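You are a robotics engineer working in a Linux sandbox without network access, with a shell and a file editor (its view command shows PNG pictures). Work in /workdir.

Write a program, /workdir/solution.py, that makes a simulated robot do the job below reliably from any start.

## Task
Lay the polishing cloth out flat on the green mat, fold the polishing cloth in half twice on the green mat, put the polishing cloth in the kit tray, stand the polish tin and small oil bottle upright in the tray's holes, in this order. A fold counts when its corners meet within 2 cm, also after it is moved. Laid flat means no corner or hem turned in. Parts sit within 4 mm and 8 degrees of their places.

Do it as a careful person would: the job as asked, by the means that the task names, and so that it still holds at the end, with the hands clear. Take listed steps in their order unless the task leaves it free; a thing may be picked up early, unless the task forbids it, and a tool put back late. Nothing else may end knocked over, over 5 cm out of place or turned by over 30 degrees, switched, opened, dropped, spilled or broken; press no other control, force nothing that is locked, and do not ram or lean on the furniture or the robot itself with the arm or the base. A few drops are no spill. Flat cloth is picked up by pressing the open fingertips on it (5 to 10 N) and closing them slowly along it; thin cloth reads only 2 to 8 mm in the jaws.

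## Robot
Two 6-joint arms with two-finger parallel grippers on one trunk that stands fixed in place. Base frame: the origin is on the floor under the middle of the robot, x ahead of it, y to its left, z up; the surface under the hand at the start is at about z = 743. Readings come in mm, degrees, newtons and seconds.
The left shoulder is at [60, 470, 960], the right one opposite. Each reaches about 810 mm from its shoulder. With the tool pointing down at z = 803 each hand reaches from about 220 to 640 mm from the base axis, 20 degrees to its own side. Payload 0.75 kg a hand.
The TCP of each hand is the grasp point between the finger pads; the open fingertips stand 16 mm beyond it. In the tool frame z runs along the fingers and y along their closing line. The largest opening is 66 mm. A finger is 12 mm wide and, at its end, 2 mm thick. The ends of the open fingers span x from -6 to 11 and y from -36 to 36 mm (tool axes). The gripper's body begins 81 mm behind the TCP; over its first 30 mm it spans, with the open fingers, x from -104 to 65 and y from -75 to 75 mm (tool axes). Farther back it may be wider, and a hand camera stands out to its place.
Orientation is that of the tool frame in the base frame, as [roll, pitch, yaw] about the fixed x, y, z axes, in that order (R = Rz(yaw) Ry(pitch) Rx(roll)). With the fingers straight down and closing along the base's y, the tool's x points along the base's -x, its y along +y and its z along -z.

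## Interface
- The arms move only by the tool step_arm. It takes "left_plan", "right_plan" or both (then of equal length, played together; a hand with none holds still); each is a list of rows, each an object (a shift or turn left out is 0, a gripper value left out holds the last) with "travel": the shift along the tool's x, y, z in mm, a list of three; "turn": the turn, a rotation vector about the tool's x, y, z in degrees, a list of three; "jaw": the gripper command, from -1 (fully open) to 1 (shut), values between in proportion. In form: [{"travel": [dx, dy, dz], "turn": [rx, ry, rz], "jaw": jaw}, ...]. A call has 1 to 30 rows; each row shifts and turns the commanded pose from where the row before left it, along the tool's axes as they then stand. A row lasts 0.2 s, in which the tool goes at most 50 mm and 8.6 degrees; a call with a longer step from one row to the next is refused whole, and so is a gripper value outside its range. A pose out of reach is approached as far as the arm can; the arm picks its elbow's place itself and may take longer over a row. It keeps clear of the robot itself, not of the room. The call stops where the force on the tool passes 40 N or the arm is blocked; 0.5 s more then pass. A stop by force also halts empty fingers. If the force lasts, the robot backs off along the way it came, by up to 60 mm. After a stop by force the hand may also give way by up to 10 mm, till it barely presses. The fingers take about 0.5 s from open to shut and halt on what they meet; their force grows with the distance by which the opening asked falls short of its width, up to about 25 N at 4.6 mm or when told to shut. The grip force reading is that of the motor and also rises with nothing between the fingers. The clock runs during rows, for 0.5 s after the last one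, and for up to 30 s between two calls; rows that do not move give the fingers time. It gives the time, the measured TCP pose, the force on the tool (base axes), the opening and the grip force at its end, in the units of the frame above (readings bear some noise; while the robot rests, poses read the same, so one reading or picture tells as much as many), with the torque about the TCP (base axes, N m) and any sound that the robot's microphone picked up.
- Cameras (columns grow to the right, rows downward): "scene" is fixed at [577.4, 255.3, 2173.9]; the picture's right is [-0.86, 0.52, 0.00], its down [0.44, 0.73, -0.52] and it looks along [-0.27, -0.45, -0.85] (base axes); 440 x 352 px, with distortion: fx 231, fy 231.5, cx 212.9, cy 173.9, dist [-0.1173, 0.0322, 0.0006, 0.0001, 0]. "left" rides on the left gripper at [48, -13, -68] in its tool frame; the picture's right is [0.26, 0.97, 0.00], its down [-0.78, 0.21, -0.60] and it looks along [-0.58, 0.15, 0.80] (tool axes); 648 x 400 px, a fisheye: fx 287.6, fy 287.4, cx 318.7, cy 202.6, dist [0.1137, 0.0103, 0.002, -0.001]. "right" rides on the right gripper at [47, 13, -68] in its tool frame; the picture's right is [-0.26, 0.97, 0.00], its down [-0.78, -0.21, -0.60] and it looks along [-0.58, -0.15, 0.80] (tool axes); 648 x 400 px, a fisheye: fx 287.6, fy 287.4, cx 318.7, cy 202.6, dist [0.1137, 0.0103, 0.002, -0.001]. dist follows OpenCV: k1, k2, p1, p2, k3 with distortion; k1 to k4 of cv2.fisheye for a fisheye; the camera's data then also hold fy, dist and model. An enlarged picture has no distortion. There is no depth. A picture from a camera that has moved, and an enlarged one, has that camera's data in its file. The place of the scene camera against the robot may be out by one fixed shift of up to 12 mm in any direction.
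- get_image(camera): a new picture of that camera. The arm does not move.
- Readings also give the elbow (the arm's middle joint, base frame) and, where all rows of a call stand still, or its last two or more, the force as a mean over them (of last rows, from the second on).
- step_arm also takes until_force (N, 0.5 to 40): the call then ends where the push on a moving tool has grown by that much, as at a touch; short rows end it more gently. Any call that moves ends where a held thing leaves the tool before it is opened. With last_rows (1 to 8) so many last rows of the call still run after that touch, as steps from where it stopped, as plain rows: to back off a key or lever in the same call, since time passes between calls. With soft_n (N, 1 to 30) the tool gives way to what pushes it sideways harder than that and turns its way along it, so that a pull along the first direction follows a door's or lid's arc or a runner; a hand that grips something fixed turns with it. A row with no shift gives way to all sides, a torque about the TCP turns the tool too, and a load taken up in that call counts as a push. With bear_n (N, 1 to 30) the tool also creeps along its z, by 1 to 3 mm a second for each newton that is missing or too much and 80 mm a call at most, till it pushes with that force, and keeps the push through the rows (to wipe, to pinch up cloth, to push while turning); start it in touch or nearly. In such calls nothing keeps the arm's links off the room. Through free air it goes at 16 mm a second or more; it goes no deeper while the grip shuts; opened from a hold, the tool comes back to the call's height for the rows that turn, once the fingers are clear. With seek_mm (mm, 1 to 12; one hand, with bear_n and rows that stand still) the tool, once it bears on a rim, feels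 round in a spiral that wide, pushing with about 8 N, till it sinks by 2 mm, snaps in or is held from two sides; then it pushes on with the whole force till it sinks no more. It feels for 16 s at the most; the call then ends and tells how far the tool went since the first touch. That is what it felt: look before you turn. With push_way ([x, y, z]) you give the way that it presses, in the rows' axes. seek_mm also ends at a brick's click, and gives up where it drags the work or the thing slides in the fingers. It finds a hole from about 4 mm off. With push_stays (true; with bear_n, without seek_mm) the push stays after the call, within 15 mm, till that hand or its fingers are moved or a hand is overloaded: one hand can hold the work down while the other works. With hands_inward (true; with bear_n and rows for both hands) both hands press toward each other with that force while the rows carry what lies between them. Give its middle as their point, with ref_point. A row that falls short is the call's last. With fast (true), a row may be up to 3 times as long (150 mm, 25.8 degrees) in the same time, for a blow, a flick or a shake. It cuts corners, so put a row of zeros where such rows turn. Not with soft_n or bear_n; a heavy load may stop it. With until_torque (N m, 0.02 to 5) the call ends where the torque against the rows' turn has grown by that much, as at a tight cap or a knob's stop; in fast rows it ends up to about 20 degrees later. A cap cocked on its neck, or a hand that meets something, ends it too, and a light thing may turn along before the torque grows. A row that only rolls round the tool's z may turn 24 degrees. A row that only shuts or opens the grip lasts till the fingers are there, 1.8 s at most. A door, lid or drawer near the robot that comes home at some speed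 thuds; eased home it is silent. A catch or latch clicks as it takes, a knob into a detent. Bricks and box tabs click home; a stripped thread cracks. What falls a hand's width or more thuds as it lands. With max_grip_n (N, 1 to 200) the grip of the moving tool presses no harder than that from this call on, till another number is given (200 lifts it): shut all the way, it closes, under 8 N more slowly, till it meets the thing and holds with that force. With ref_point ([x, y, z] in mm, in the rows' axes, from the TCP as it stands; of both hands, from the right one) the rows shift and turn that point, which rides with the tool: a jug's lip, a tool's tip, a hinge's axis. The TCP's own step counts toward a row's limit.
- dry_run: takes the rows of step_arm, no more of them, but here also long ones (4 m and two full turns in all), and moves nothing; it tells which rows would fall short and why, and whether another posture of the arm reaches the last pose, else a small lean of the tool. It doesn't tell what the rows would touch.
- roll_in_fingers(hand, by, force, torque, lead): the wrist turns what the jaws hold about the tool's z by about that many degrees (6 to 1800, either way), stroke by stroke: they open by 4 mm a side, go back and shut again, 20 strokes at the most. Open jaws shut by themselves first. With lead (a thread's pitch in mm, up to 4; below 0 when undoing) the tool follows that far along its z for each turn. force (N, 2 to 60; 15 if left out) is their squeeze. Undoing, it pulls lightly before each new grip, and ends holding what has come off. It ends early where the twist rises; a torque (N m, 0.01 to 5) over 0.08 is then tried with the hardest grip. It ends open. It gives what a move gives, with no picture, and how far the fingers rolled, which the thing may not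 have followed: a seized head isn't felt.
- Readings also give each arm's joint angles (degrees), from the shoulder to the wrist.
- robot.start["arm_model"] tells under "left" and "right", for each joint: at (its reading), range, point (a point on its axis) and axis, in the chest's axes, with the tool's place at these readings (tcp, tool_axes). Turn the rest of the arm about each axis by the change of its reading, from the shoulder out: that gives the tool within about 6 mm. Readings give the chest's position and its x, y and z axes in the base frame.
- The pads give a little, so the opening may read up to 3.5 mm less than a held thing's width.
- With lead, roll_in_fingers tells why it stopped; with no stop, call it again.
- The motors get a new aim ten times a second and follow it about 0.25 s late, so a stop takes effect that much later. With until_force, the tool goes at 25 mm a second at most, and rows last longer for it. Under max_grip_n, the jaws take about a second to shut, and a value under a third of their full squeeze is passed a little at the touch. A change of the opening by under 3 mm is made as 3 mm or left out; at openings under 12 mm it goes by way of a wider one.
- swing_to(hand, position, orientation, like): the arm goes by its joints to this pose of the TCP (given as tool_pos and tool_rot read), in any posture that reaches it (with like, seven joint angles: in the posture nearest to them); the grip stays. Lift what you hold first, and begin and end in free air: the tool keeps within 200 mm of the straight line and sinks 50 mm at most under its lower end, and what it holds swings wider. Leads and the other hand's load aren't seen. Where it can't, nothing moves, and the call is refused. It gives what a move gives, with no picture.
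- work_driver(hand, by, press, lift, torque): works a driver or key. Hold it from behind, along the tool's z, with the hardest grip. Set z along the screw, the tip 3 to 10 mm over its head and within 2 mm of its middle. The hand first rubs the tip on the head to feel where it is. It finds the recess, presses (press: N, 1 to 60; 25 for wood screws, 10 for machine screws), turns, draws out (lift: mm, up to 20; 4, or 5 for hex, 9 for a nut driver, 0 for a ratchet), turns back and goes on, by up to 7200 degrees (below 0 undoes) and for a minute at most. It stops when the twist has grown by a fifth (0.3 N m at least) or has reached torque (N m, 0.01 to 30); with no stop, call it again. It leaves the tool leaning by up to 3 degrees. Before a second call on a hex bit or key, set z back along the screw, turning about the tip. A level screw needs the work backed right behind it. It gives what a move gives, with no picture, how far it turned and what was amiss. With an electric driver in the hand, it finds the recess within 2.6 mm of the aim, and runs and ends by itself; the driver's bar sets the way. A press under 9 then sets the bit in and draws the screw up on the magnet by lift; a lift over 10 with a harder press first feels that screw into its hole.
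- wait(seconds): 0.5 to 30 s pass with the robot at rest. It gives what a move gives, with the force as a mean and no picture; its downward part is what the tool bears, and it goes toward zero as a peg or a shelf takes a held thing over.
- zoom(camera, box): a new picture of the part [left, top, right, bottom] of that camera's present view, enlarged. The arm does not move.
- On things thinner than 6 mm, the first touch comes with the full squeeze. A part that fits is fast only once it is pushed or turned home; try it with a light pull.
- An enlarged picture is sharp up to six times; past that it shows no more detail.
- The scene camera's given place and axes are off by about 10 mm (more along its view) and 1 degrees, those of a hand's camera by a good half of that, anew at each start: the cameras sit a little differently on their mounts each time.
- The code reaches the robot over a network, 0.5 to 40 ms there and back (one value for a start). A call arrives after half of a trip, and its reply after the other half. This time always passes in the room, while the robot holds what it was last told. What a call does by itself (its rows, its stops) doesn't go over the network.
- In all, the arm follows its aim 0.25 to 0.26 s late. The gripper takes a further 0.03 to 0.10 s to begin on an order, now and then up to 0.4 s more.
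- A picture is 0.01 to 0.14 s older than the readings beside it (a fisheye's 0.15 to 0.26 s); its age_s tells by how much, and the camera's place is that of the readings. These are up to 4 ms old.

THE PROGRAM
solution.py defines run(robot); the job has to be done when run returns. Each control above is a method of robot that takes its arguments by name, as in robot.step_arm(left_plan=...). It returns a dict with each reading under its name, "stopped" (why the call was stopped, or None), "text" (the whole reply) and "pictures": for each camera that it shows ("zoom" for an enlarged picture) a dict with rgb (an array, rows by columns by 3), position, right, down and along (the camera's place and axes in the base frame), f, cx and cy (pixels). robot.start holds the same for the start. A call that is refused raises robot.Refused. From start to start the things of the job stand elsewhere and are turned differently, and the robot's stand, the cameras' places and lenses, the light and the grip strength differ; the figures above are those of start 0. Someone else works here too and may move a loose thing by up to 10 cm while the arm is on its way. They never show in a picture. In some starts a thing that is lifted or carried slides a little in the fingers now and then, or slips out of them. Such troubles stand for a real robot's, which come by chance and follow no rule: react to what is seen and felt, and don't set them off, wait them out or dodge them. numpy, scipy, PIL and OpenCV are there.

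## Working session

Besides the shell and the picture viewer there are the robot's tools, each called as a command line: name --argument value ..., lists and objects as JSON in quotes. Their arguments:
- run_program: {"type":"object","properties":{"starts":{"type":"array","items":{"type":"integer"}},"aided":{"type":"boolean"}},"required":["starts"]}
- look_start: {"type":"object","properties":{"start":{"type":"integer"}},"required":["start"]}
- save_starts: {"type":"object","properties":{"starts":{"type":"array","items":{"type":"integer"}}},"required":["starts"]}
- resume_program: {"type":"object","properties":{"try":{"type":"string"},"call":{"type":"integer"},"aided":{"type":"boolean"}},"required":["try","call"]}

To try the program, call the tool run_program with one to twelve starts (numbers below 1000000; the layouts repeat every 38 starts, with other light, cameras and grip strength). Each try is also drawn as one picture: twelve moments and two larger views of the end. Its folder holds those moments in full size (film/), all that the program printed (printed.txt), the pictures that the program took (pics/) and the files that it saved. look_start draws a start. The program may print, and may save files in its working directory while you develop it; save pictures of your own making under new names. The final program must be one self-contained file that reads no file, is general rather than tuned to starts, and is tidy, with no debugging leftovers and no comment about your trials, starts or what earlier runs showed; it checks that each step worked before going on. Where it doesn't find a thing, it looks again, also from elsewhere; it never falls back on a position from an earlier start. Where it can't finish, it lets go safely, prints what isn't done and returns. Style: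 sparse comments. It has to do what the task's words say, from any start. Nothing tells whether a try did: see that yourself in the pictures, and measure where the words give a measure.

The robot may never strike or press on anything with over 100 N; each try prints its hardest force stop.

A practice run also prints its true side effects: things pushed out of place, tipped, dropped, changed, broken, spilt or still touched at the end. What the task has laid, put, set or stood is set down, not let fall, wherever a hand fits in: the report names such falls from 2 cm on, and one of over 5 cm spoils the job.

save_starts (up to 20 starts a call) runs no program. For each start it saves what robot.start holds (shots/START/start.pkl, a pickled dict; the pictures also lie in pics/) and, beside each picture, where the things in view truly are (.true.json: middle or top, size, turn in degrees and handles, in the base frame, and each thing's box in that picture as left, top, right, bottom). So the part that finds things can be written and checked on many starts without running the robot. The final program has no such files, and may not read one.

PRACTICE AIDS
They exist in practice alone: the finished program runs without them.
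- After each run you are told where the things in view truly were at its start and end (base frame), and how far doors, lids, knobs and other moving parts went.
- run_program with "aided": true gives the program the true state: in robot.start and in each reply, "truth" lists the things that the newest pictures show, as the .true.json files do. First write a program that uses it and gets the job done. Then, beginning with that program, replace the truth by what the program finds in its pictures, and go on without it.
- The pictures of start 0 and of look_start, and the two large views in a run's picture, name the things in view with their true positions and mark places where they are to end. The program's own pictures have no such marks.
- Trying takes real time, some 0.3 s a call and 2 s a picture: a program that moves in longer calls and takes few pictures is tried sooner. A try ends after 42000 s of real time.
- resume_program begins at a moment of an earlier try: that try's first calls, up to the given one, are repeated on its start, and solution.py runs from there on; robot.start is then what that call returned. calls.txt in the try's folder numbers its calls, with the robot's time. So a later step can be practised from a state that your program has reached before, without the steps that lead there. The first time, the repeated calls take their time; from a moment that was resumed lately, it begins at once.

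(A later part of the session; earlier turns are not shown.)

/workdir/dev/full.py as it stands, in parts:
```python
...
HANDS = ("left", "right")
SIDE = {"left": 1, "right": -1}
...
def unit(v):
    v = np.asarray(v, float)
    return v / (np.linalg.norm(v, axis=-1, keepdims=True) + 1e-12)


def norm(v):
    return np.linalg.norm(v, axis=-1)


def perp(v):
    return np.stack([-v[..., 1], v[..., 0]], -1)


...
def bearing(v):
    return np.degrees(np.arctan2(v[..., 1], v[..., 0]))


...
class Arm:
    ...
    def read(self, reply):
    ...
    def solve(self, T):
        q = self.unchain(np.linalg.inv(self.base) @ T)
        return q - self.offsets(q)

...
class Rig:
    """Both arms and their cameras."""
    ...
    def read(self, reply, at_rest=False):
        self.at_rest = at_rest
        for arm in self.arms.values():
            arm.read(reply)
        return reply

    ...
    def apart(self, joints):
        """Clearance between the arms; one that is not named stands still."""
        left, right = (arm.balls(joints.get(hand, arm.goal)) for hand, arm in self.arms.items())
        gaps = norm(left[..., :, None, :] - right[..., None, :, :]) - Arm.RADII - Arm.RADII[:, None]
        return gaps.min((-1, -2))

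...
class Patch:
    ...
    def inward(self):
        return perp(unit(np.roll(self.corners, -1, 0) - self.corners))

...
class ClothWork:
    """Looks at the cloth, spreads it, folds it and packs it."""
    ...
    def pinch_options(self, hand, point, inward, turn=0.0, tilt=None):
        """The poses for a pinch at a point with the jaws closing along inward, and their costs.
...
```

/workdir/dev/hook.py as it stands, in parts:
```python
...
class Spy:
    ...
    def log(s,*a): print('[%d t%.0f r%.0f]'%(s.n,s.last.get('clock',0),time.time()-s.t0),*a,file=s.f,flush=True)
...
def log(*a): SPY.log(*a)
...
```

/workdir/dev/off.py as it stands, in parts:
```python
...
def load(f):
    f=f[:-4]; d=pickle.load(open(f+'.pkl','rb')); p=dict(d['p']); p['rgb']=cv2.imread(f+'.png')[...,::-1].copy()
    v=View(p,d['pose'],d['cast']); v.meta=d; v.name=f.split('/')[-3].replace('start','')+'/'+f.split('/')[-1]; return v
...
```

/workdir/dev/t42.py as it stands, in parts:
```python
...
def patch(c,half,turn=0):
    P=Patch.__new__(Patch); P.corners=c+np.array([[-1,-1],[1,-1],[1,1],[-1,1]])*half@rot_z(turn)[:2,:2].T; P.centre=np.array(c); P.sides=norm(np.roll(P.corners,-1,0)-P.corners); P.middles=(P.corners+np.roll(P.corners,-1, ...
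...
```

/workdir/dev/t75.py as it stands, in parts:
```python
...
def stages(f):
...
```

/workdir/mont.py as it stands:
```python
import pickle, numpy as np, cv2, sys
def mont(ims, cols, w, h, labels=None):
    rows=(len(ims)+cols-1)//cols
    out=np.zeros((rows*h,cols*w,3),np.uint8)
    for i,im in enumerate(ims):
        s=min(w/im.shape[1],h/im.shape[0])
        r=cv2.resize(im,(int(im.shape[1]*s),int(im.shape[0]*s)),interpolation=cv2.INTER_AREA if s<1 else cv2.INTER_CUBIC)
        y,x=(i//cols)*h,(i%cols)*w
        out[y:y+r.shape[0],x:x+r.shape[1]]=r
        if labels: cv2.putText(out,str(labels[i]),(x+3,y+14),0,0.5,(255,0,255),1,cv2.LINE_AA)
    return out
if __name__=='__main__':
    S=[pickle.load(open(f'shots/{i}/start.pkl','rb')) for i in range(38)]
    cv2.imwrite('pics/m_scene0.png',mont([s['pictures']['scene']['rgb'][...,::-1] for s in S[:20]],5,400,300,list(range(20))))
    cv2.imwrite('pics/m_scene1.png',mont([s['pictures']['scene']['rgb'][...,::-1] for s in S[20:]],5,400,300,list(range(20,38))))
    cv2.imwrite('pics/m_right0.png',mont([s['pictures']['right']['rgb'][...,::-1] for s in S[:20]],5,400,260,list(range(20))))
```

```bash
cd /workdir && ls -la --time-style=+%d_%H:%M old dev/e2[4-9].py | awk '{print $6,$7}' | tr '\n' ';'; echo; cat dev/e26.py | cut -c1-220 | head -30; sed -n '/def fold/,/def pack/p' old/f_cloth_cornerfold.py | head -70; for r in 053 068 071 072 073 086; do ls -d --time-style=+%d_%H:%M -l runs/${r}_* | head -1 | awk '{print $6,$7}'; done
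```

```text
04_02:41 dev/e24.py;04_04:08 dev/e25.py;03_23:34 dev/e26.py;03_23:50 dev/e27.py;03_23:53 dev/e28.py;04_00:38 dev/e29.py; ; ; ;04_01:40 .;03_20:23 ..;04_00:03 e_clothsight_063.py;04_01:40 e_clothsight_072.py;03_21:43 e_clothsight_cornerfold.py;04_00:03 f_cloth_063.py;04_01:22 f_cloth_071.py;04_01:40 f_cloth_072.py;03_21:43 f_cloth_cornerfold.py;03_20:21 src_1;03_20:22 src_midlift;
def nudge(W,point,d,run=26):
    rig=W.rig; h=rig.nearer(point); arm=rig.arms[h]
    poses,costs=W.pinch_options(h,point,d,0,8,10,0); pose=poses[np.argmin(costs)]; P=lambda m,z:shifted(pose,at(m*d,z))
    rig.withdraw([OTHER[h]]); rig.swing({h:P(-run,60)},{h:0})
    rig.move({h:P(-run,16)},70,rest=1,close=True); rig.trim([h]); rig.move({h:P(-run,0)},30,close=True)
    rig.follow({h:arm.solve(np.array([P(m,0) for m in np.r_[np.linspace(-run,0,9),0,0]]))},None,1.5)
    log('slid',h,yt(pose),(arm.pose-arm.target)[:3,3],arm.force)
    rig.move({h:[P(-12,3),P(-20,60)]},60,close=True)
@guarded
def run(robot):
    rig=begin(robot,['044_start10/ck_117.pkl','051_start10/ck_118.pkl','052_start10/ck_116.pkl'][run_no()-61]); W=ClothWork(rig); P=SPY.extra['P']
    rig.look('right'); T=SPY.truth(); i=np.argmin(norm(P.corners-T[:,:2].mean(0))); ways=-P.inward[[i-2,i-3]]; ways[1]=perp(ways[0])*np.sign(perp(ways[0])@ways[1])
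    c=((T[:,:2]@ways.T).max(0)-4)@ways; print(((T[:,:2]-c)@ways.T).round().tolist())
    for d,o in (ways,ways[::-1]):
        nudge(W,c+5*o,d,32); rig.look(rig.nearer(c),False); T=SPY.truth(); print(((T[:,:2]-c)@ways.T).round().tolist(),T[:,2],int(norm(T[:,None]-T).max()))
    W.extent=box_of(P.centre,[100,100]); log('fold True'); W.survey()
    def fold(self, patch, axis, stacked=()):
        """Takes the two corners that lie against this axis, and lays them on the other two."""
        rig = self.rig
        side = np.argmax(patch.inward[:, axis])
        onward = patch.inward[side]
        ways = {hand: np.array([onward, -SIDE[hand] * perp(onward)]) for hand in HANDS}
        corners = dict(zip(HANDS, patch.corners[[side, side - 3]]))
        aims = {hand: (corners[hand] + [self.HEM_DEPTH, self.EAR] @ ways[hand], onward, 0, 1, 20) for hand in HANDS}
        for hand in stacked:
            aims[hand] = (*aims[hand][:3], 8, 10, self.STACK_ROLL)
            aims[OTHER[hand]] = (corners[OTHER[hand]] + [self.HEM_DEPTH, self.CREASE_EAR] @ ways[OTHER[hand]], onward, 0, 1, 50)
        _, poses = self.pair_option(aims)
        if not poses or not self.pinch(poses, corners, ways, stacked):
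            return False
        first = self.bar
        grips = {hand: rot_z(-first[3]) @ T[:3, :3] for hand, T in poses.items()}
        aside = (first[:2] - np.mean(list(corners.values()), 0)) @ perp(onward)
        crease = np.maximum(rig.front + self.CREASES, 22 - MAT_HALF)
        if axis:
            crease = first[:2] + onward * (crease[1] - first[1])
        else:
            crease, onward = np.array([crease[0], self.place[1]]), heading(-1)
        if not self.carry(bar_poses([*crease, 232, bearing(onward) + 90, first[4] - 1, 0], grips), 100):
            return False
        end = crease + 153 * onward
        for stage in (self.ARC[:3], self.ARC[3:]):
            end, onward = fit_end([ClothMap(rig.look(hand), end) for hand in HANDS], end, onward, patch.sides[side - 2])
            rows = [(*end + aside * perp(onward) - short * onward, z, bearing(onward) + 90, first[4] - 1, pitch) for short, z, pitch in stage]
            if not self.carry(bar_poses(rows, grips), 90):
                return False
        rig.trim(HANDS)
        if not self.carry(bar_poses([*rows[-1][:2] + 10 * onward, 9 + 3 * len(stacked), *rows[-1][3:]], grips), 40, False):
            return False
        self.release(HANDS, 0.4 * onward)
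        self.extent = box_of(end - CLOTH / 4 * onward, np.abs(onward) * CLOTH / 4 + np.abs(perp(onward)) * first[4] / 2 + 35)
        return True

    def pack(self, patch, tray):
03_23:02 runs/053_start0
04_00:21 runs/068_start0
04_01:11 runs/071_start0
04_01:37 runs/072_start10
04_01:52 runs/073_start0
04_03:31 runs/086_start11
```

```bash
cd /workdir/dev && cat > t76.py <<'E'
# why is fold 2's pinch infeasible
from off import *
import re
for f in sorted(glob.glob('/workdir/runs/%s/log.txt'%sys.argv[1])):
  run=f.split('/')[-2]; L=open(f).read()
  for n in re.findall(r'\[(\d+) [^\n]*CHECKPOINT strip',L):
    d=pickle.load(open('/workdir/runs/%s/ck_%s.pkl'%(run,n),'rb')); rig=Rig.__new__(Rig); rig.__dict__.update(d[0]); patch=d[4]['P']; W=ClothWork(rig); self=W
    side = np.argmax(self.side * patch.inward[:, 1])
    lengthwise = perp(unit(patch.inward[side - 1] - patch.inward[side - 3]))
    edges, ways = ({hand: values[side - 2 + SIDE[hand]] for hand in HANDS} for values in (patch.middles, patch.inward[:, None]))
    aims={hand: (edges[hand] + 13 * ways[hand][0], lengthwise, -90 * self.side, self.side * 24 + SIDE[hand] * 12) for hand in HANDS}
    poses, costs = zip(*(self.pinch_options(hand, *aims[hand]) for hand in HANDS))
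    left, right = (self.arms[hand].solve(T) for hand, T in zip(HANDS, poses))
    A=rig.apart({"left": left[:, None], "right": right})
    print(run[9:],n,'s',W.side,'c',(patch.centre-rig.front+[430,0]).round(),'w %.0f'%norm(edges['left']-edges['right']),'len %.0f'%(bearing(lengthwise)%180-90),'apart %.0f'%(A.max() if A.size else -99),[len(p) for p in poses])
E
python3 t76.py '095*'; grep -h -B3 -A2 "STOP" ../runs/095_start3/log.txt | cut -c1-200 | head -20; sed -n '/^\[5[5-9] /,/^\[70 /p' ../runs/095_start9/log.txt | cut -c1-250
```

```text
11 145 s -1 c [391.  20.] w 163 len 1 apart 7 [10, 14]
11 296 s -1 c [398.  25.] w 168 len 3 apart 25 [10, 14]
11 542 s -1 c [401.  38.] w 164 len 4 apart 32 [12, 12]
13 177 s 1 c [394. -33.] w 162 len -5 apart 20 [13, 14]
13 671 s 1 c [401.  -2.] w 165 len 3 apart 5 [16, 8]
13 805 s 1 c [391. -35.] w 153 len -2 apart 12 [11, 14]
17 164 s -1 c [396.  25.] w 164 len -4 apart 8 [10, 13]
17 274 s -1 c [405.  15.] w 163 len 3 apart 20 [10, 15]
17 649 s -1 c [395.  19.] w 165 len -1 apart 9 [10, 15]
22 357 s 1 c [413. -24.] w 164 len -1 apart 28 [14, 10]
22 634 s 1 c [401. -21.] w 168 len -4 apart 25 [14, 10]
22 1033 s 1 c [388. -31.] w 167 len 7 apart 8 [11, 12]
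25 473 s -1 c [385.   3.] w 163 len -3 apart 7 [10, 16]
25 645 s -1 c [393.  36.] w 167 len 7 apart 25 [14, 12]
25 835 s -1 c [390.  37.] w 163 len -1 apart 21 [14, 10]
26 162 s -1 c [403.  74.] w 163 len 0 apart 36 [16, 6]
26 433 s -1 c [394.  64.] w 166 len -5 apart 21 [14, 4]
26 666 s -1 c [402.  57.] w 161 len -6 apart 28 [14, 8]
3 158 s -1 c [383.  37.] w 162 len -10 apart 7 [14, 9]
3 280 s -1 c [399.  68.] w 163 len 0 apart 25 [16, 5]
3 477 s -1 c [402.  64.] w 166 len -0 apart 28 [16, 5]
32 201 s 1 c [406. -48.] w 164 len 1 apart 31 [8, 14]
32 775 s 1 c [400.  -8.] w 160 len 7 apart 18 [17, 10]
32 1095 s 1 c [406. -27.] w 163 len -2 apart 31 [13, 12]
37 231 s 1 c [389. -19.] w 167 len 1 apart 11 [14, 10]
37 520 s 1 c [397. -20.] w 163 len 10 apart 7 [13, 10]
37 644 s 1 c [384. -47.] w 173 len 5 apart 16 [8, 14]
9 230 s -1 c [408.  11.] w 164 len 5 apart 18 [8, 16]
9 521 s -1 c [398.  41.] w 163 len 3 apart 34 [14, 12]
9 778 s -1 c [406.  34.] w 162 len -1 apart 29 [12, 13]
[51 t61 r57] find_edge ('left', array([-0.,  0.]))
[52 t61 r58] find_edge ('right', array([-5.3,  6.9]))
[55 t65 r69] jaws [('l', array([ 0.4,  0.8, -0.8]), array([-1.,  3., 13.]), 20.2, 1.0), ('r', array([1.3, 2.6, 1.7]), array([-6., -8., 13.]), 20.0, 0.1)]
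[56 t68 r80] STOP step_arm stopped in row 9 (left hand): the held thing left the tool; 
[59 t71 r95] jaws [('l', array([ 1. , -1.3, -0.2]), array([ 2., -4.,  0.]), 0.0, 25.9), ('r', array([0.9, 0.9, 0. ]), array([2., 0., 2.]), 1.5, 32.5)]
[62 t74 r106] jaws [('l', array([ 0.5, -1.4, -1.1]), array([-1.,  1.,  2.]), 20.0, 0.0)]
--
[119 t176 r328] find_edge ('left', array([-3.4, -2.1]))
[120 t176 r329] find_edge ('right', array([-0.3,  0. ]))
[123 t180 r334] jaws [('l', array([ 0.8,  1.1, -0.1]), array([ 7., -0., 14.]), 20.9, 0.9), ('r', array([2.2, 1.1, 2.2]), array([ 1.,  1., 13.]), 20.2, 0.9)]
[124 t182 r342] STOP step_arm stopped in row 8 (left hand): the held thing left the tool; 
[127 t185 r349] jaws [('l', array([ 1.1, -0.5,  0.1]), array([-2.,  2.,  1.]), 1.3, 27.6), ('r', array([1.9, 0.8, 2. ]), array([ 0., -0., -0.]), 1.8, 28.9)]
[128 t186 r352] pinch (True, [1.3, 1.8], [('l', [145, 68, 2], -91, 12), ('r', [136, -184, 3], 66, 29)], 'W22')
--
[167 t239 r468] find_edge ('left', array([ 0.4, -0.1]))
[168 t239 r469] find_edge ('right', array([-0.1,  0. ]))
[171 t243 r475] jaws [('l', array([-2.7,  0.4,  0.3]), array([-2.,  3., 10.]), 29.7, 0.2), ('r', array([0.3, 1.5, 3.3]), array([-2., -4., 14.]), 29.7, 0.0)]
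[172 t246 r489] STOP step_arm stopped in row 10 (right hand): the held thing left the tool
[172 t246 r490] STOP refused swing_to it found no way there; nothing moved
[174 t248 r498] jaws [('l', array([ 1.6, -1.7,  1.7]), array([ 0., -0., -4.]), 3.1, 33.4), ('r', array([0.9, 0.3, 0.4]), array([-0., -2., -0.]), 2.0, 32.7)]
[55 t65 r77] jaws [('l', array([ 5.4, -2.6,  4.4]), array([-2.,  1., 11.]), 20.0, 0.0), ('r', array([-0.8,  0.3,  0.2]), array([ 3.,  3., 12.]), 19.5, 0.1)]
[57 t70 r111] jaws [('l', array([ 1.9, -3.2,  4.9]), array([-4.,  2.,  7.]), 0.0, 26.1), ('r', array([2.1, 0.4, 1.2]), array([-0., -0.,  2.]), 1.6, 33.6)]
[60 t74 r125] jaws [('l', array([ 4.1, -1. ,  2.9]), array([-1.,  0.,  2.]), 20.0, 0.0)]
[63 t76 r136] find_edge ('left', array([-9.9, -1.2]))
[66 t80 r148] jaws [('l', array([-1.5,  1.5,  1.6]), array([-9., 13., 22.]), 20.5, 1.5)]
[67 t82 r160] STOP step_arm stopped in row 11 (left hand): the force on the tool passed 
[69 t84 r168] jaws [('l', array([-0.5,  0.4, -0.2]), array([-2.,  1.,  1.]), 0.0, 26.2)]
[72 t87 r179] jaws [('l', array([-0.2, -0.3, -2.1]), array([-4.,  3.,  3.]), 20.5, 0.1)]
[75 t90 r187] find_edge ('left', array([-1.9, -0.2]))
[78 t93 r199] jaws [('l', array([ 1.9, -1.2,  2.4]), array([-6.,  6., 14.]), 23.4, 0.1)]
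[80 t98 r215] jaws [('l', array([ 0.7, -2.1,  2.6]), array([-3.,  1.,  4.]), 0.0, 25.5)]
[83 t101 r224] jaws [('l', array([2.2, 0. , 1.3]), array([-1.,  0.,  2.]), 23.9, 0.0)]
[86 t103 r232] find_edge ('left', array([-4.4, -0.5]))
[89 t107 r242] jaws [('l', array([ 0.9, -1.7,  1.7]), array([ 1.,  1., 12.]), 28.9, 0.1)]
[91 t111 r256] jaws [('l', array([-3. , -4.6,  1.9]), array([-4.,  1.,  4.]), 1.6, 33.2)]
[92 t112 r260] pinch (True, [1.6, 1.6], [('l', [-54, 27, 3], -83, 30), ('r', [37, -72, 1], 179, 6)], 'W11')
[100 t134 r331] lay_out (True, 152, 162, [26.3, 25.7])
[110 t145 r343] patch u11.21 [335. 169. 316. 252.] b [56.  9.  1.  7.] r34 s34 a0.63 [ 57. 100.  99. 100.] [[104, 68, 3], [70, -108, 3], [-122, -202, 1], [-206, 51, 1]] 0.61
[114 t159 r351] find_edge ('left', array([-0.7, -0.6]))
[115 t159 r351] find_edge ('right', array([-0.1, -1.2]))
[118 t163 r358] jaws [('l', array([ 1. ,  1. , -0.6]), array([-5.,  5., 12.]), 20.3, 0.1), ('r', array([-2.8, -1. , -0.1]), array([ -3., -13.,  15.]), 20.3, 1.5)]
[119 t166 r367] STOP step_arm stopped in row 10 (left hand): the held thing left the tool;
[122 t168 r378] jaws [('l', array([ 0.5, -0.4,  0.1]), array([ 0., -1.,  1.]), 0.5, 32.8), ('r', array([2.5, 0.8, 3.8]), array([-1., -2., -2.]), 1.8, 33.2)]
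[125 t172 r390] jaws [('l', array([ 0.7, -0.2,  1.3]), array([-3.,  4.,  2.]), 20.3, 0.0)]
[128 t174 r400] find_edge ('left', array([0.1, 2.2]))
[131 t178 r414] jaws [('l', array([-3.2,  1.5, -1.2]), array([-1., -1., 17.]), 20.8, 1.9)]
[133 t182 r428] jaws [('l', array([ 1.6,  2.7, -0.5]), array([-7.,  7.,  3.]), 1.3, 32.7)]
[134 t183 r431] pinch (True, [1.3, 1.8], [('l', [80, 66, 2], -172, 11), ('r', [-196, 61, 2], -37, 17)], 'W21')
[141 t205 r494] lay_out (True, 272, 290, [26.5, 26.0])
[151 t213 r504] patch u0.61 [325. 325. 325. 326.] b [7. 1. 3. 3.] r5 s8 a1.00 [100. 100. 100.  98.] [[-183, 158, 6], [137, 148, 8], [138, -175, 1], [-178, -152, 1]] 0.99
[155 t221 r511] jaws [('l', array([1.9, 0.7, 1.1]), array([-1.,  1.,  9.]), 9.6, 0.0), ('r', array([ 0.3, -0.2,  2. ]), array([-6., -5., 12.]), 9.1, 0.0)]
[157 t226 r528] stroke None
[161 t232 r535] jaws [('l', array([ 0.6, -0.5,  0.9]), array([-4.,  4., 11.]), 9.9, 0.0), ('r', array([0.5, 1.4, 1.6]), array([-2., -2., 12.]), 9.1, 0.0)]
[163 t237 r549] stroke None
[167 t243 r557] jaws [('l', array([-1.7, -0.1,  0.5]), array([ 0.,  2., 12.]), 9.9, 0.1), ('r', array([-1.1, -1. ,  1. ]), array([ 1., -0., 13.]), 10.1, 0.0)]
[169 t247 r573] stroke None
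[173 t253 r580] jaws [('l', array([0.3, 0.5, 0.1]), array([ 2., -1., 10.]), 9.1, 0.0), ('r', array([-0.1,  0.7,  1.1]), array([-0.,  0., 11.]), 10.4, 0.1)]
[175 t258 r594] stroke None
[181 t262 r599] patch u0.82 [321. 318. 320. 332.] b [9. 3. 5. 4.] r6 s10 a0.98 [100. 100. 100.  98.] [[-181, 160, 4], [131, 147, 7], [134, -173, 1], [-174, -154, 1]] 0.97
[181 t262 r599] CHECKPOINT flat
[184 t267 r603] find_edge ('left', array([-6.3,  0. ]))
[185 t267 r603] find_edge ('right', array([-2.1,  0. ]))
[188 t271 r611] jaws [('l', array([ 0.7, -0.5,  0.8]), array([ 6., -2., 13.]), 20.0, 0.8), ('r', array([1.3, 1.5, 2. ]), array([-3., -3., 12.]), 20.5, 0.9)]
[189 t273 r620] STOP step_arm stopped in row 8 (right hand): the held thing left the tool;
[192 t276 r628] jaws [('l', array([-0.2, -1. ,  0.3]), array([ 9., -4.,  1.]), 0.0, 13.6), ('r', array([0.1, 0.5, 1. ]), array([-5., -1.,  0.]), 2.1, 26.8)]
[195 t279 r636] jaws [('l', array([-3.8,  0.6, -4.8]), array([-0.,  1.,  1.]), 20.0, 0.0)]
[198 t282 r643] find_edge ('left', array([ 9., -0.]))
[201 t285 r651] jaws [('l', array([1. , 0.4, 1. ]), array([-8.,  4., 12.]), 19.5, 0.0)]
[203 t290 r663] jaws [('l', array([3.1, 2.3, 1.5]), array([13., -6., -3.]), 1.8, 33.2)]
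[204 t291 r665] pinch (True, [1.8, 2.1], [('l', [136, 115, 2], -79, 17), ('r', [135, -139, 3], 78, 29)], 'W22')
[208 t295 r678] fit_end [  4.  -23.5] 6 true [5.  8.9] 2.1
[216 t310 r708] jaws [('l', array([0.3, 0. , 1. ]), array([-2.,  3., 12.]), 9.9, 0.2), ('r', array([-0.2,  1.4,  2. ]), array([-2., -1., 12.]), 9.9, 0.0)]
[218 t315 r726] stroke None
[222 t321 r735] jaws [('l', array([0.3, 0.4, 0.5]), array([ 1., -2., 14.]), 9.6, 0.0), ('r', array([-0.2, -0.2,  1.8]), array([-5., -4., 13.]), 9.6, 0.1)]
[224 t326 r754] stroke None
[224 t326 r754] fold True
[230 t332 r761] patch u11.62 [164. 333. 163. 335.] b [1. 3. 3. 6.] r5 s16 a0.52 [100.   2. 100. 100.] [[-130, 141, 3], [-136, 125, 7], [-108, -191, 7], [-99, -174, 1]] 0.51
[230 t332 r761] CHECKPOINT strip
[234 t343 r767] find_edge ('left', array([0.1, 0. ]))
[235 t343 r768] find_edge ('right', array([0., 0.]))
[238 t347 r774] jaws [('l', array([0.3, 0.4, 1.8]), array([-2.,  5.,  9.]), 59.8, 0.1), ('r', array([1.4, 4.8, 4.6]), array([-2., -6., 11.]), 60.3, 0.7)]
[239 t351 r791] STOP step_arm stopped in row 12 (left hand): the held thing left the tool;
[242 t354 r808] STOP step_arm stopped in row 3 (right hand): the held thing left the tool;
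[244 t356 r815] jaws [('l', array([ 0.6, -0.1,  0.2]), array([ 6., -8., -1.]), 5.7, 0.9), ('r', array([-0.2,  0.6,  0.1]), array([-2., -5.,  0.]), 5.5, 5.4)]
[245 t356 r819] pinch (True, [5.2, 5.5], [('l', [35, -15, 2], 4, 18), ('r', [-103, -24, 5], 4, 42)], 'W11')
[248 t362 r837] hang [[-8, -86, -148], [-11, -92, -130], [13, -72, -155], [4, -68, -137]] dz -1 [5.2, 5.2]
[251 t368 r862] hang [[1, -90, -146], [-4, -95, -131], [18, -81, -149], [6, -74, -135]] dz -2 [5.2, 5.2]
[254 t377 r898] fold True
[264 t388 r908] patch u11.51 [176. 175. 167. 165.] b [ 5. 14.  1.  2.] r9 s21 a0.27 [100. 100.   1.   4.] [[42, -104, 1], [18, -103, 1], [54, -98, 7], [37, -87, 3]] 0.27
[265 t391 r910] nopeek 60 12
[282 t409 r925] tray [ -40.1 -384.3] 179.9 q0.31
[282 t409 r925] tray [ -40.1 -384.7] -0.1 q0.66
[282 t409 r925] CHECKPOINT packet
[285 t415 r929] find_edge ('right', array([ 0.3, -0.1]))
[288 t419 r936] jaws [('r', array([0.8, 1. , 2. ]), array([-3., -6., 19.]), 45.5, 0.0)]
[290 t423 r952] jaws [('r', array([-4.9,  6.5,  2.3]), array([-6., -7.,  5.]), 7.3, 28.3)]
[291 t424 r956] pinch (True, [66.0, 7.3], [('r', [-75, 28, 2], 68, 11)], 'W1')
[295 t436 r1012] pack True
[298 t443 r1016] look right learnt [2.2 1.3 2. ]
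[299 t443 r1017] patch u11.73 [162. 173. 170. 164.] b [ 1.  2. 11.  0.] r10 s11 a0.26 [ 14. 100. 100.   1.] [[1, -307, 3], [10, -325, 3], [-5, -303, 10], [-12, -318, 6]] 0.27
[299 t443 r1017] CHECKPOINT packed
[306 t449 r1023] find_edge ('right', array([0., 0.]))
[309 t453 r1029] jaws [('r', array([-0.4, -0.6, -1.3]), array([-2.,  0.,  8.]), 29.9, 0.2)]
[311 t457 r1051] jaws [('r', array([-0.2, -2.7, -1.2]), array([ 1., -1.,  4.]), 1.8, 32.9)]
[312 t458 r1055] pinch (True, [66.0, 1.8], [('r', [-28, -339, 7], 24, 0)], 'W1')
[314 t469 r1088] trail None
[314 t469 r1088] unpack None
[331 t485 r1114] patch u16.76 [ 91. 199. 164. 274.] b [ 7. 11. 11. 41.] r19 s50 a0.25 [16. 33. 90. 30.] [[-7, 15, 4], [-30, -23, 2], [-163, -130, 4], [-23, -49, 5]] 0.25
[335 t496 r1120] find_edge ('left', array([0., 0.]))
[336 t496 r1121] find_edge ('right', array([-6.9,  3.2]))
[339 t500 r1127] jaws [('l', array([-0.8,  0.5, -1.5]), array([-4.,  4., 12.]), 19.8, 0.8), ('r', array([0.3, 1. , 1.4]), array([ 0., -3., 15.]), 19.5, 0.0)]
[341 t504 r1140] jaws [('l', array([ 0.2,  0.1, -0.5]), array([ 6., -6., -5.]), 2.1, 33.1), ('r', array([1.5, 1.3, 1.6]), array([0., 1., 3.]), 1.3, 33.3)]
[342 t505 r1143] pinch (True, [2.1, 1.3], [('l', [-12, -18, 2], 72, 18), ('r', [-11, -137, 2], 55, 11)], 'W21')
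[348 t524 r1196] lay_out (True, 156, 123, [26.0, 26.0])
[358 t534 r1206] patch u9.03 [320. 322. 297. 200.] b [15. 11.  8.  5.] r16 s16 a0.72 [ 53.  65. 100.  53.] [[-221, 69, 12], [-149, -68, 3], [124, -182, 7], [69, 104, 6]] 0.7
[361 t542 r1211] find_edge ('left', array([ 0. , -0.2]))
[362 t542 r1211] find_edge ('right', array([ 0. , -0.1]))
[365 t546 r1217] jaws [('l', array([-1.6,  1.3, -0. ]), array([-5.,  3., 12.]), 19.5, 0.1), ('r', array([0.6, 1.6, 1.3]), array([-1., -1., 10.]), 20.3, 1.0)]
[367 t555 r1245] jaws [('l', array([2.2, 1.8, 0.3]), array([-4.,  4.,  5.]), 0.8, 32.9), ('r', array([-1.4,  1.4,  2.3]), array([ 3., 15., -4.]), 0.0, 25.3)]
[370 t559 r1253] jaws [('l', array([2.7, 0.6, 1.1]), array([-4.,  3.,  2.]), 20.0, 0.0), ('r', array([-2.3, -0.9, -0.1]), array([-2., -8.,  3.]), 20.0, 0.1)]
[373 t561 r1257] find_edge ('left', array([-0.3,  4. ]))
[374 t561 r1258] find_edge ('right', array([-1.7,  7.4]))
[377 t565 r1265] jaws [('l', array([ 0. ,  0.9, -0. ]), array([-4.,  1., 15.]), 20.0, 0.8), ('r', array([0.5, 0.8, 1.8]), array([-1., -4., 10.]), 19.5, 0.0)]
[379 t570 r1279] jaws [('l', array([1.5, 2. , 0.6]), array([-8.,  7.,  2.]), 1.8, 33.1), ('r', array([-0.9,  1.3,  2.3]), array([ 3., 16., -4.]), 1.6, 33.2)]
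[380 t571 r1282] pinch (True, [1.8, 1.6], [('l', [55, 112, 1], -166, 1), ('r', [-128, 85, 3], 23, 29)], 'W11')
[387 t592 r1349] lay_out (True, 192, 197, [26.5, 26.3])
[397 t603 r1359] patch u1.16 [325. 319. 323. 316.] b [ 1. 13.  0.  8.] r9 s7 a0.97 [ 89.  98. 100. 100.] [[-183, -200, 9], [125, -181, 1], [128, 122, 6], [-182, 107, 7]] 0.96
[401 t610 r1367] jaws [('l', array([0.3, 0.5, 0.7]), array([-1.,  0., 11.]), 9.9, 0.1), ('r', array([1. , 0.5, 0.5]), array([-1.,  0., 10.]), 9.6, 0.0)]
[403 t616 r1383] stroke None
[407 t621 r1390] jaws [('l', array([-0.2, -1. ,  0.8]), array([1., 0., 8.]), 10.4, 0.0), ('r', array([-1. ,  0.6,  0.4]), array([-1., -0., 10.]), 10.1, 0.0)]
[409 t626 r1407] stroke None
[413 t634 r1415] jaws [('l', array([0.3, 0.9, 0.4]), array([ 0.,  0., 12.]), 10.1, 0.0), ('r', array([-0.8,  0.3,  0.1]), array([ 2., -1., 12.]), 9.1, 0.1)]
[415 t638 r1428] stroke None
[419 t644 r1436] jaws [('l', array([-0.5, -0.2,  0.1]), array([-2.,  2., 10.]), 9.9, 0.0), ('r', array([-0.4, -0.3,  0.4]), array([-1., -1., 11.]), 9.9, 0.0)]
[421 t649 r1451] stroke None
[427 t655 r1457] patch u1.23 [318. 312. 316. 320.] b [ 0. 12.  2.  5.] r9 s8 a0.95 [ 85.  99. 100. 100.] [[-180, -202, 6], [120, -182, 1], [122, 124, 3], [-184, 116, 11]] 0.94
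[430 t660 r1460] find_edge ('left', array([ 0.4, -9.7]))
[431 t660 r1461] find_edge ('right', array([-0.1,  0. ]))
[434 t664 r1466] jaws [('l', array([ 3.1, -2.3,  1.3]), array([-3.,  2., 10.]), 20.0, 0.1), ('r', array([ 0.1, -0.5,  0.3]), array([-4., -2., 13.]), 20.0, 1.2)]
[436 t668 r1479] jaws [('l', array([-0.7, -2.5,  1.5]), array([13., -6., -3.]), 1.6, 33.3), ('r', array([ 1. , -2.2,  1.2]), array([ 0., -1., -2.]), 1.8, 32.9)]
[437 t669 r1482] pinch (True, [1.6, 1.8], [('l', [124, 103, 2], -74, 18), ('r', [131, -163, 3], 79, 23)], 'W21')
[443 t686 r1541] lay_out (True, 284, 262, [26.0, 26.0])
[453 t696 r1551] patch u0.95 [323. 323. 325. 327.] b [10.  2.  3.  1.] r8 s9 a1.00 [100. 100. 100. 100.] [[118, -177, 1], [-188, -152, 9], [-188, 160, 6], [132, 147, 1]] 0.98
[457 t704 r1558] jaws [('l', array([0.1, 0.7, 1.1]), array([-4.,  2., 11.]), 9.1, 0.1), ('r', array([-0.4, -1.1,  0.3]), array([-8., -5., 14.]), 9.4, 0.1)]
[459 t709 r1571] stroke None
[463 t714 r1578] jaws [('l', array([ 0.8, -0.7,  0.2]), array([-2.,  2., 10.]), 9.1, 0.1), ('r', array([0.4, 1.1, 0.2]), array([ 3.,  4., 13.]), 9.6, 0.1)]
[465 t719 r1592] stroke None
[469 t726 r1599] jaws [('l', array([-0.8, -0.7,  0.1]), array([ 0.,  1., 10.]), 10.1, 0.0), ('r', array([-1.4,  0. ,  0.5]), array([ 1., -1., 14.]), 9.1, 0.0)]
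[471 t731 r1610] stroke None
[475 t737 r1616] jaws [('l', array([0.1, 0.3, 0.3]), array([-0., -1., 10.]), 9.9, 0.0), ('r', array([-0.3, -1.1,  0.2]), array([-2.,  0., 11.]), 9.1, 0.1)]
[477 t742 r1630] stroke None
[483 t746 r1635] patch u0.78 [321. 318. 317. 325.] b [9. 2. 3. 1.] r6 s9 a0.97 [100. 100. 100. 100.] [[117, -174, 2], [-192, -158, 13], [-184, 162, 3], [126, 146, 1]] 0.95
[483 t746 r1635] CHECKPOINT flat
[486 t751 r1638] find_edge ('left', array([-0.9,  0. ]))
[487 t751 r1639] find_edge ('right', array([-0.7,  0. ]))
[490 t755 r1645] jaws [('l', array([-0.5,  0.8,  0.2]), array([-8.,  5., 12.]), 19.8, 0.1), ('r', array([-0.3,  0.2, -0. ]), array([-9., -6., 16.]), 20.3, 0.9)]
[491 t757 r1653] STOP step_arm stopped in row 8 (left hand): the held thing left the tool; 
[494 t760 r1661] jaws [('l', array([-1.9,  0.4,  0.5]), array([-0.,  1., -1.]), 1.3, 22.8), ('r', array([2.2, 2.3, 2.4]), array([-8., -5.,  1.]), 1.6, 32.9)]
[495 t761 r1663] pinch (True, [1.3, 1.6], [('l', [127, 112, 2], -81, 17), ('r', [117, -141, 2], 77, 17)], 'W22')
[499 t766 r1681] fit_end [-8.  6.] 1 true [2.  1.1] 1.2
[507 t780 r1719] jaws [('l', array([-0.6,  0.8,  0.7]), array([-1.,  1., 12.]), 9.4, 0.0), ('r', array([-1.4, -0.9,  0.9]), array([-3., -2., 13.]), 9.9, 0.1)]
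[509 t785 r1739] stroke None
[513 t791 r1745] jaws [('l', array([ 0.6, -0.2,  0.7]), array([-2.,  2.,  9.]), 9.9, 0.3), ('r', array([ 0.5, -0.5,  0.7]), array([-4., -5., 12.]), 9.1, 0.2)]
[515 t796 r1767] stroke None
[515 t796 r1767] fold True
[521 t802 r1774] patch u11.69 [162. 332. 163. 327.] b [1. 1. 2. 2.] r2 s8 a0.51 [100.   3. 100. 100.] [[-122, -159, 12], [-119, -154, 9], [-138, 167, 2], [-131, 156, 18]] 0.5
[521 t802 r1774] CHECKPOINT strip
[525 t816 r1782] find_edge ('left', array([-0.7, -0. ]))
[526 t816 r1783] find_edge ('right', array([-0., -0.]))
[529 t820 r1791] jaws [('l', array([ 0.4, -0.2,  1.1]), array([-2.,  2., 10.]), 59.5, 0.0), ('r', array([1.3, 0.6, 3.5]), array([-2., -5.,  9.]), 60.3, 0.3)]
[530 t824 r1812] STOP step_arm stopped in row 12 (right hand): the held thing left the tool
[533 t828 r1829] jaws [('l', array([-0.8,  0.6,  0.4]), array([-6.,  6.,  0.]), 5.2, 1.5), ('r', array([ 1.3, -0.6,  0.2]), array([-1.,  4., -0.]), 5.5, 0.5)]
[534 t829 r1833] pinch (True, [5.2, 5.5], [('l', [24, 11, 2], 2, 11), ('r', [-112, 5, 4], 2, 36)], 'W11')
[537 t834 r1855] hang [[20, -68, -147], [17, -57, -145], [-9, -58, -160], [-25, -55, -138]] dz 6 [5.2, 5.5]
[540 t840 r1874] hang [[26, -71, -143], [23, -54, -143], [-1, -62, -160], [-18, -61, -139]] dz 4 [4.9, 5.5]
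[543 t851 r1900] fold True
[554 t862 r1912] patch u11.62 [170. 167. 166. 163.] b [3. 6. 2. 7.] r5 s9 a0.26 [100. 100.   1.   5.] [[48, -98, 16], [52, -89, 15], [58, -96, 4], [32, -83, 1]] 0.26
[555 t865 r1913] nopeek 60 12
[564 t879 r1923] CHECKPOINT packet
[570 t883 r1929] patch u11.64 [169. 167. 166. 163.] b [3. 5. 2. 7.] r5 s9 a0.26 [100. 100.   2.   5.] [[48, -98, 16], [52, -89, 15], [58, -96, 4], [32, -83, 1]] 0.26
[573 t888 r1932] find_edge ('left', array([-3.,  1.]))
[574 t888 r1933] find_edge ('right', array([-1.9,  1.3]))
[577 t892 r1941] jaws [('l', array([ 3.5, -0.4,  2.9]), array([-4.,  3.,  8.]), 29.9, 0.0), ('r', array([2.2, 2.2, 3.8]), array([-1., -3., 12.]), 29.9, 0.0)]
[578 t896 r1955] STOP step_arm stopped in row 10 (left hand): the held thing left the tool;
[581 t898 r1965] jaws [('l', array([-0.1,  0.1,  1.5]), array([-4.,  4., -0.]), 5.5, 4.2), ('r', array([0.6, 0.9, 1.4]), array([ 0., -0.,  0.]), 2.3, 32.8)]
[582 t899 r1968] pinch (True, [5.5, 2.3], [('l', [72, 30, 3], -97, 29), ('r', [45, -79, 3], 55, 30)], 'W21')
[588 t917 r2031] lay_out (True, 144, 119, [26.5, 26.0])
[598 t926 r2040] patch u11.70 [192. 181. 232. 162.] b [ 7. 22. 26.  6.] r17 s42 a0.32 [100.  95.  53.  84.] [[-210, -88, 1], [-205, -80, 3], [-81, 103, 3], [-40, 111, 1]] 0.31
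[601 t930 r2043] find_edge ('left', array([-1., -0.]))
[602 t930 r2044] find_edge ('right', array([-0.4,  0.9]))
[605 t935 r2050] jaws [('l', array([-0.6, -0.4, -0.1]), array([-2.,  1., 13.]), 19.8, 0.2), ('r', array([-0.2,  1.8,  0.9]), array([ 1.,  1., 15.]), 20.0, 0.0)]
[606 t937 r2058] STOP step_arm stopped in row 8 (left hand): the held thing left the tool; 
[609 t940 r2067] jaws [('l', array([-0.2, -0. ,  0.1]), array([ 1., -1.,  2.]), 1.6, 30.3), ('r', array([0.3, 2. , 0.3]), array([-1., -1.,  1.]), 1.3, 32.9)]
[610 t940 r2070] pinch (True, [1.6, 1.3], [('l', [-28, 98, 1], -89, 1), ('r', [-142, -70, 1], 21, 6)], 'W11')
[623 t971 r2155] lay_out (True, 256, 403, [26.0, 26.0])
[637 t985 r2170] patch u13.37 [234. 426. 234. 426.] b [  7. 145. 147.   2.] r104 s105 a0.50 [ 35. 100.  98.  11.] [[40, -3, 3], [-190, -202, 1], [7, -36, 1], [-188, 191, 14]] 0.49
[640 t992 r2174] find_edge ('left', array([-0.4,  0.3]))
[641 t992 r2175] find_edge ('right', array([-0.3,  0.5]))
[644 t996 r2181] jaws [('l', array([ 0. , -1.1,  1.4]), array([-7.,  8., 13.]), 20.3, 0.6), ('r', array([-0.6, -0.8,  0.9]), array([-4., -5., 16.]), 20.0, 0.0)]
[646 t1000 r2196] jaws [('l', array([ 0.2, -1. ,  3.5]), array([11., -8., -4.]), 1.6, 33.1), ('r', array([2.7, 0.5, 1.4]), array([-2., -4.,  4.]), 1.8, 33.3)]
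[647 t1001 r2199] pinch (True, [1.6, 1.8], [('l', [22, -23, 3], -109, 29), ('r', [-68, -133, 2], 33, 18)], 'W21')
[653 t1020 r2252] lay_out (True, 164, 148, [26.3, 25.5])
[663 t1028 r2263] patch u8.42 [318. 208. 282. 238.] b [37. 10.  2.  3.] r36 s81 a0.62 [ 58. 100. 100.  96.] [[-199, 85, 2], [-104, -180, 1], [125, -69, 1], [85, 73, 10]] 0.62
[667 t1037 r2269] find_edge ('left', array([-0.1,  0. ]))
[668 t1037 r2270] find_edge ('right', array([-1.5,  3. ]))
[671 t1041 r2275] jaws [('l', array([ 1.6, -0.1,  1.3]), array([-1.,  3., 15.]), 20.3, 0.0), ('r', array([-1.3,  1.1,  0.2]), array([-1., -0., 12.]), 19.5, 0.0)]
[673 t1046 r2292] jaws [('l', array([ 0.4, -0.2,  1.8]), array([-4.,  3.,  6.]), 1.6, 33.5), ('r', array([-0.5,  2. ,  0.5]), array([-3., -2.,  3.]), 1.6, 32.7)]
[674 t1047 r2295] pinch (True, [1.6, 1.6], [('l', [-198, 58, 3], -117, 29), ('r', [-121, -163, 1], 140, 1)], 'W22')
[681 t1069 r2362] lay_out (True, 272, 271, [25.7, 26.3])
[687 t1076 r2369] patch u2.07 [326. 325. 322. 326.] b [ 2.  2.  1. 23.] r16 s5 a0.99 [100. 100.  94.  95.] [[-183, 150, 1], [-188, -170, 1], [135, -167, 4], [129, 152, 10]] 0.98
[691 t1086 r2379] jaws [('l', array([ 0.4, -0.3,  0.8]), array([-3.,  1., 10.]), 9.4, 0.0), ('r', array([0.5, 0.7, 1.2]), array([-3., -2., 11.]), 10.1, 0.6)]
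[693 t1092 r2399] stroke None
[697 t1097 r2406] jaws [('l', array([-1.7, -1.9,  0.7]), array([-4.,  4., 12.]), 9.9, 0.0), ('r', array([ 0.4, -0.3,  0.8]), array([-6., -5., 11.]), 10.1, 0.1)]
[699 t1102 r2421] stroke None
[703 t1109 r2431] jaws [('l', array([-0.8, -0.1,  0.3]), array([ 1.,  1., 12.]), 9.1, 0.0), ('r', array([-0.4, -0. ,  0.6]), array([ 1.,  1., 10.]), 10.4, 0.0)]
[705 t1114 r2447] stroke None
[709 t1120 r2455] jaws [('l', array([ 0.3, -0.3,  0.5]), array([-2.,  1., 10.]), 10.1, 0.0), ('r', array([-1. , -0.6,  0.5]), array([-2., -1., 13.]), 9.6, 0.1)]
[711 t1125 r2472] stroke None
[717 t1131 r2478] patch u0.90 [317. 321. 313. 329.] b [3. 2. 1. 6.] r4 s7 a0.97 [100. 100. 100. 100.] [[-182, 152, 1], [-180, -171, 1], [133, -165, 2], [124, 158, 7]] 0.96
[717 t1131 r2478] CHECKPOINT flat
[720 t1136 r2482] find_edge ('left', array([-1., -0.]))
[721 t1136 r2482] find_edge ('right', array([-0.6, -0. ]))
[724 t1140 r2491] jaws [('l', array([ 0.3, -1.4,  1. ]), array([ 1., -0., 12.]), 20.5, 0.2), ('r', array([1.9, 1.2, 1.2]), array([ 0., -1., 11.]), 20.3, 0.5)]
[725 t1142 r2499] STOP step_arm stopped in row 6 (left hand): the held thing left the tool; 
[728 t1145 r2509] jaws [('l', array([-0.8, -0.7,  2.1]), array([-10.,   5.,   1.]), 0.0, 0.1), ('r', array([-1.5,  0.4, -0.2]), array([-3., -2., -0.]), 2.1, 6.4)]
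[731 t1148 r2517] jaws [('l', array([-0.2,  2.5, -2.5]), array([-4.,  2.,  2.]), 20.0, 0.1)]
[734 t1151 r2524] find_edge ('left', array([7.4, 0.2]))
[737 t1154 r2534] jaws [('l', array([2.3, 0.4, 1. ]), array([-6.,  3., 13.]), 19.5, 0.1)]
[738 t1157 r2542] STOP step_arm stopped in row 8 (left hand): the held thing left the tool; 
[740 t1159 r2548] jaws [('l', array([ 1.5, -1.3,  0.2]), array([ 9., -4.,  1.]), 0.8, 33.0)]
[743 t1162 r2565] jaws [('l', array([ 0.1, -0.4, -3.1]), array([ 1., -0.,  2.]), 20.8, 0.0)]
[746 t1164 r2572] find_edge ('left', array([4.7, 0.1]))
[749 t1168 r2586] jaws [('l', array([0.6, 0.1, 1.1]), array([ 7., -1., 14.]), 24.2, 0.9)]
[751 t1173 r2604] jaws [('l', array([-0.2, -0. ,  1.9]), array([ 9., -4., -3.]), 1.8, 33.4)]
[752 t1174 r2607] pinch (True, [1.8, 2.1], [('l', [126, 125, 2], -88, 18), ('r', [133, -131, 3], 80, 29)], 'W22')
[756 t1178 r2623] fit_end [-2.5  7.5] -1 true [ 0.4 -2. ] -0.3
[764 t1194 r2664] jaws [('l', array([-1.9,  1.4,  1.2]), array([-4.,  2., 15.]), 8.6, 0.1), ('r', array([-0.7,  1.7,  0.9]), array([-1., -0.,  9.]), 9.6, 0.0)]
[766 t1199 r2686] stroke None
[770 t1205 r2696] jaws [('l', array([ 0.3, -0.5,  1. ]), array([-3.,  2., 12.]), 10.1, 0.0), ('r', array([ 0.9, -0.3,  0.7]), array([-2., -0., 12.]), 9.1, 0.0)]
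[772 t1210 r2720] stroke None
[772 t1210 r2720] fold True
[778 t1215 r2727] patch u11.66 [163. 331. 163. 331.] b [1. 1. 4. 5.] r4 s8 a0.51 [100.   1. 100. 100.] [[-116, 165, 1], [-125, -160, 1], [-123, -164, 3], [-124, 160, 1]] 0.5
[778 t1215 r2727] CHECKPOINT strip
[782 t1230 r2735] find_edge ('left', array([-1.,  0.]))
[783 t1230 r2736] find_edge ('right', array([ 0.1, -0. ]))
[786 t1234 r2743] jaws [('l', array([1.4, 1.2, 1.5]), array([-3.,  5., 11.]), 59.5, 0.0), ('r', array([-0.7,  3.5,  3.4]), array([-4., -9., 10.]), 59.8, 0.4)]
[788 t1243 r2791] jaws [('l', array([ 1.6, -1. ,  1.5]), array([ 6., -7.,  6.]), 5.5, 5.3), ('r', array([0.8, 4.2, 4.5]), array([-0., -1.,  5.]), 6.0, 14.4)]
[789 t1245 r2800] STOP step_arm stopped in row 2 (left hand): the held thing left the tool; 
[791 t1246 r2808] pinch (True, [4.7, 3.9], [('l', [31, 1, 2], 0, 11), ('r', [-104, 1, 4], 0, 36)], 'W11')
[794 t1252 r2829] hang [[3, -71, -144], [6, -86, -142], [12, -88, -141], [-4, -93, -131]] dz -9 [4.4, 3.6]
[797 t1257 r2857] hang [[19, -74, -144], [19, -86, -138], [25, -87, -134], [8, -91, -132]] dz -8 [4.4, 3.6]
[800 t1267 r2890] fold True
[811 t1279 r2900] patch u11.78 [174. 174. 167. 161.] b [ 4. 12.  0.  3.] r11 s16 a0.27 [100. 100.   2.   5.] [[48, -93, 4], [45, -99, 4], [47, -97, 9], [17, -101, 5]] 0.27
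[812 t1282 r2902] nopeek 60 12
[829 t1301 r2917] tray [ -40.  -384.7] 0.0 q0.63
[829 t1301 r2917] tray [ -40.  -384.7] -180.0 q0.30
[829 t1301 r2917] CHECKPOINT packet
[832 t1306 r2921] find_edge ('right', array([ 0.4, -0.1]))
[835 t1310 r2928] jaws [('r', array([-1.1,  1. ,  1.9]), array([-2., -4., 18.]), 46.0, 0.1)]
[837 t1314 r2943] jaws [('r', array([-5.8,  5.3,  2.1]), array([-3., -2.,  5.]), 7.5, 28.4)]
[838 t1315 r2947] pinch (True, [66.0, 7.3], [('r', [-77, 31, 2], 68, 11)], 'W1')
[842 t1328 r2992] pack True
[846 t1334 r2997] patch u11.95 [159. 170. 163. 165.] b [3. 1. 7. 4.] r5 s9 a0.26 [ 16. 100. 100.  18.] [[-7, -297, 6], [-1, -298, 6], [3, -307, 12], [8, -318, 7]] 0.26
[846 t1334 r2997] CHECKPOINT packed
```

```bash
cd /workdir/dev && for r in 063 071 072; do echo $r $(grep -o 'def fold[a-z_]*' ../old/f_cloth_$r.py); done; cat > t80.py <<'E'
from t75 import *
for r in sys.argv[1:]:
    o={}
    for f in sorted(glob.glob('/workdir/runs/%s*/log.txt'%r)):
        for k,n,C in stages(f):
            d=np.sort(norm(C[:,None]-C),1)
            if k in('strip','packet','packed'): o.setdefault(k,[]).append(int(d[:,1].max() if k=='strip' else d.max()))
    print(r,{k:sorted(v) for k,v in o.items()})
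E
python3 t80.py 053 068 071 072 073 086 095
```

```text
063 def fold
071 def fold
072 def fold_over def fold_hanging
053 {}
068 {'strip': [17, 20, 21, 22, 26, 35, 44, 44, 47, 80], 'packet': [24, 27, 34, 43, 44, 46, 50, 53, 108], 'packed': [22, 23, 25, 29, 43, 47, 61, 110, 134]}
071 {'strip': [12, 16, 19, 21, 21, 21, 24, 24, 26, 29, 71], 'packet': [19, 19, 22, 36, 38, 41, 43, 48, 54], 'packed': [17, 18, 23, 34, 43, 48, 56, 67, 75]}
072 {'strip': [10, 14, 26, 35, 35, 42, 65], 'packet': [34, 190], 'packed': [31]}
073 {'strip': [13, 15, 17, 18, 22, 23, 27, 31, 38, 41], 'packet': [25, 28, 28, 31, 42, 45, 51], 'packed': [33, 34, 35, 38, 50, 53]}
086 {'strip': [8, 9, 10, 10, 11, 12, 13, 14, 14, 15, 16, 16, 17, 17, 18, 19, 20, 21, 21, 22, 22, 24, 24, 25, 25, 27, 32], 'packet': [15, 18, 20, 20, 23, 24, 24, 25, 28, 28, 29, 30, 33, 33, 36, 38, 41, 45, 47, 79], 'packed': [17, 22, 22, 23, 24, 24, 25, 26, 27, 28, 30, 36, 39, 40, 65]}
095 {'strip': [6, 6, 7, 8, 9, 9, 11, 11, 12, 13, 13, 13, 14, 15, 15, 17, 18, 18, 19, 19, 20, 20, 21, 22, 22, 23, 24, 24, 24, 32], 'packet': [17, 17, 20, 22, 23, 24, 24, 26, 28, 29, 29, 30, 32, 32, 34, 36, 37, 37, 39, 49, 65], 'packed': [18, 20, 20, 23, 24, 25, 26, 26, 27, 28, 32, 35, 36, 43]}
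```

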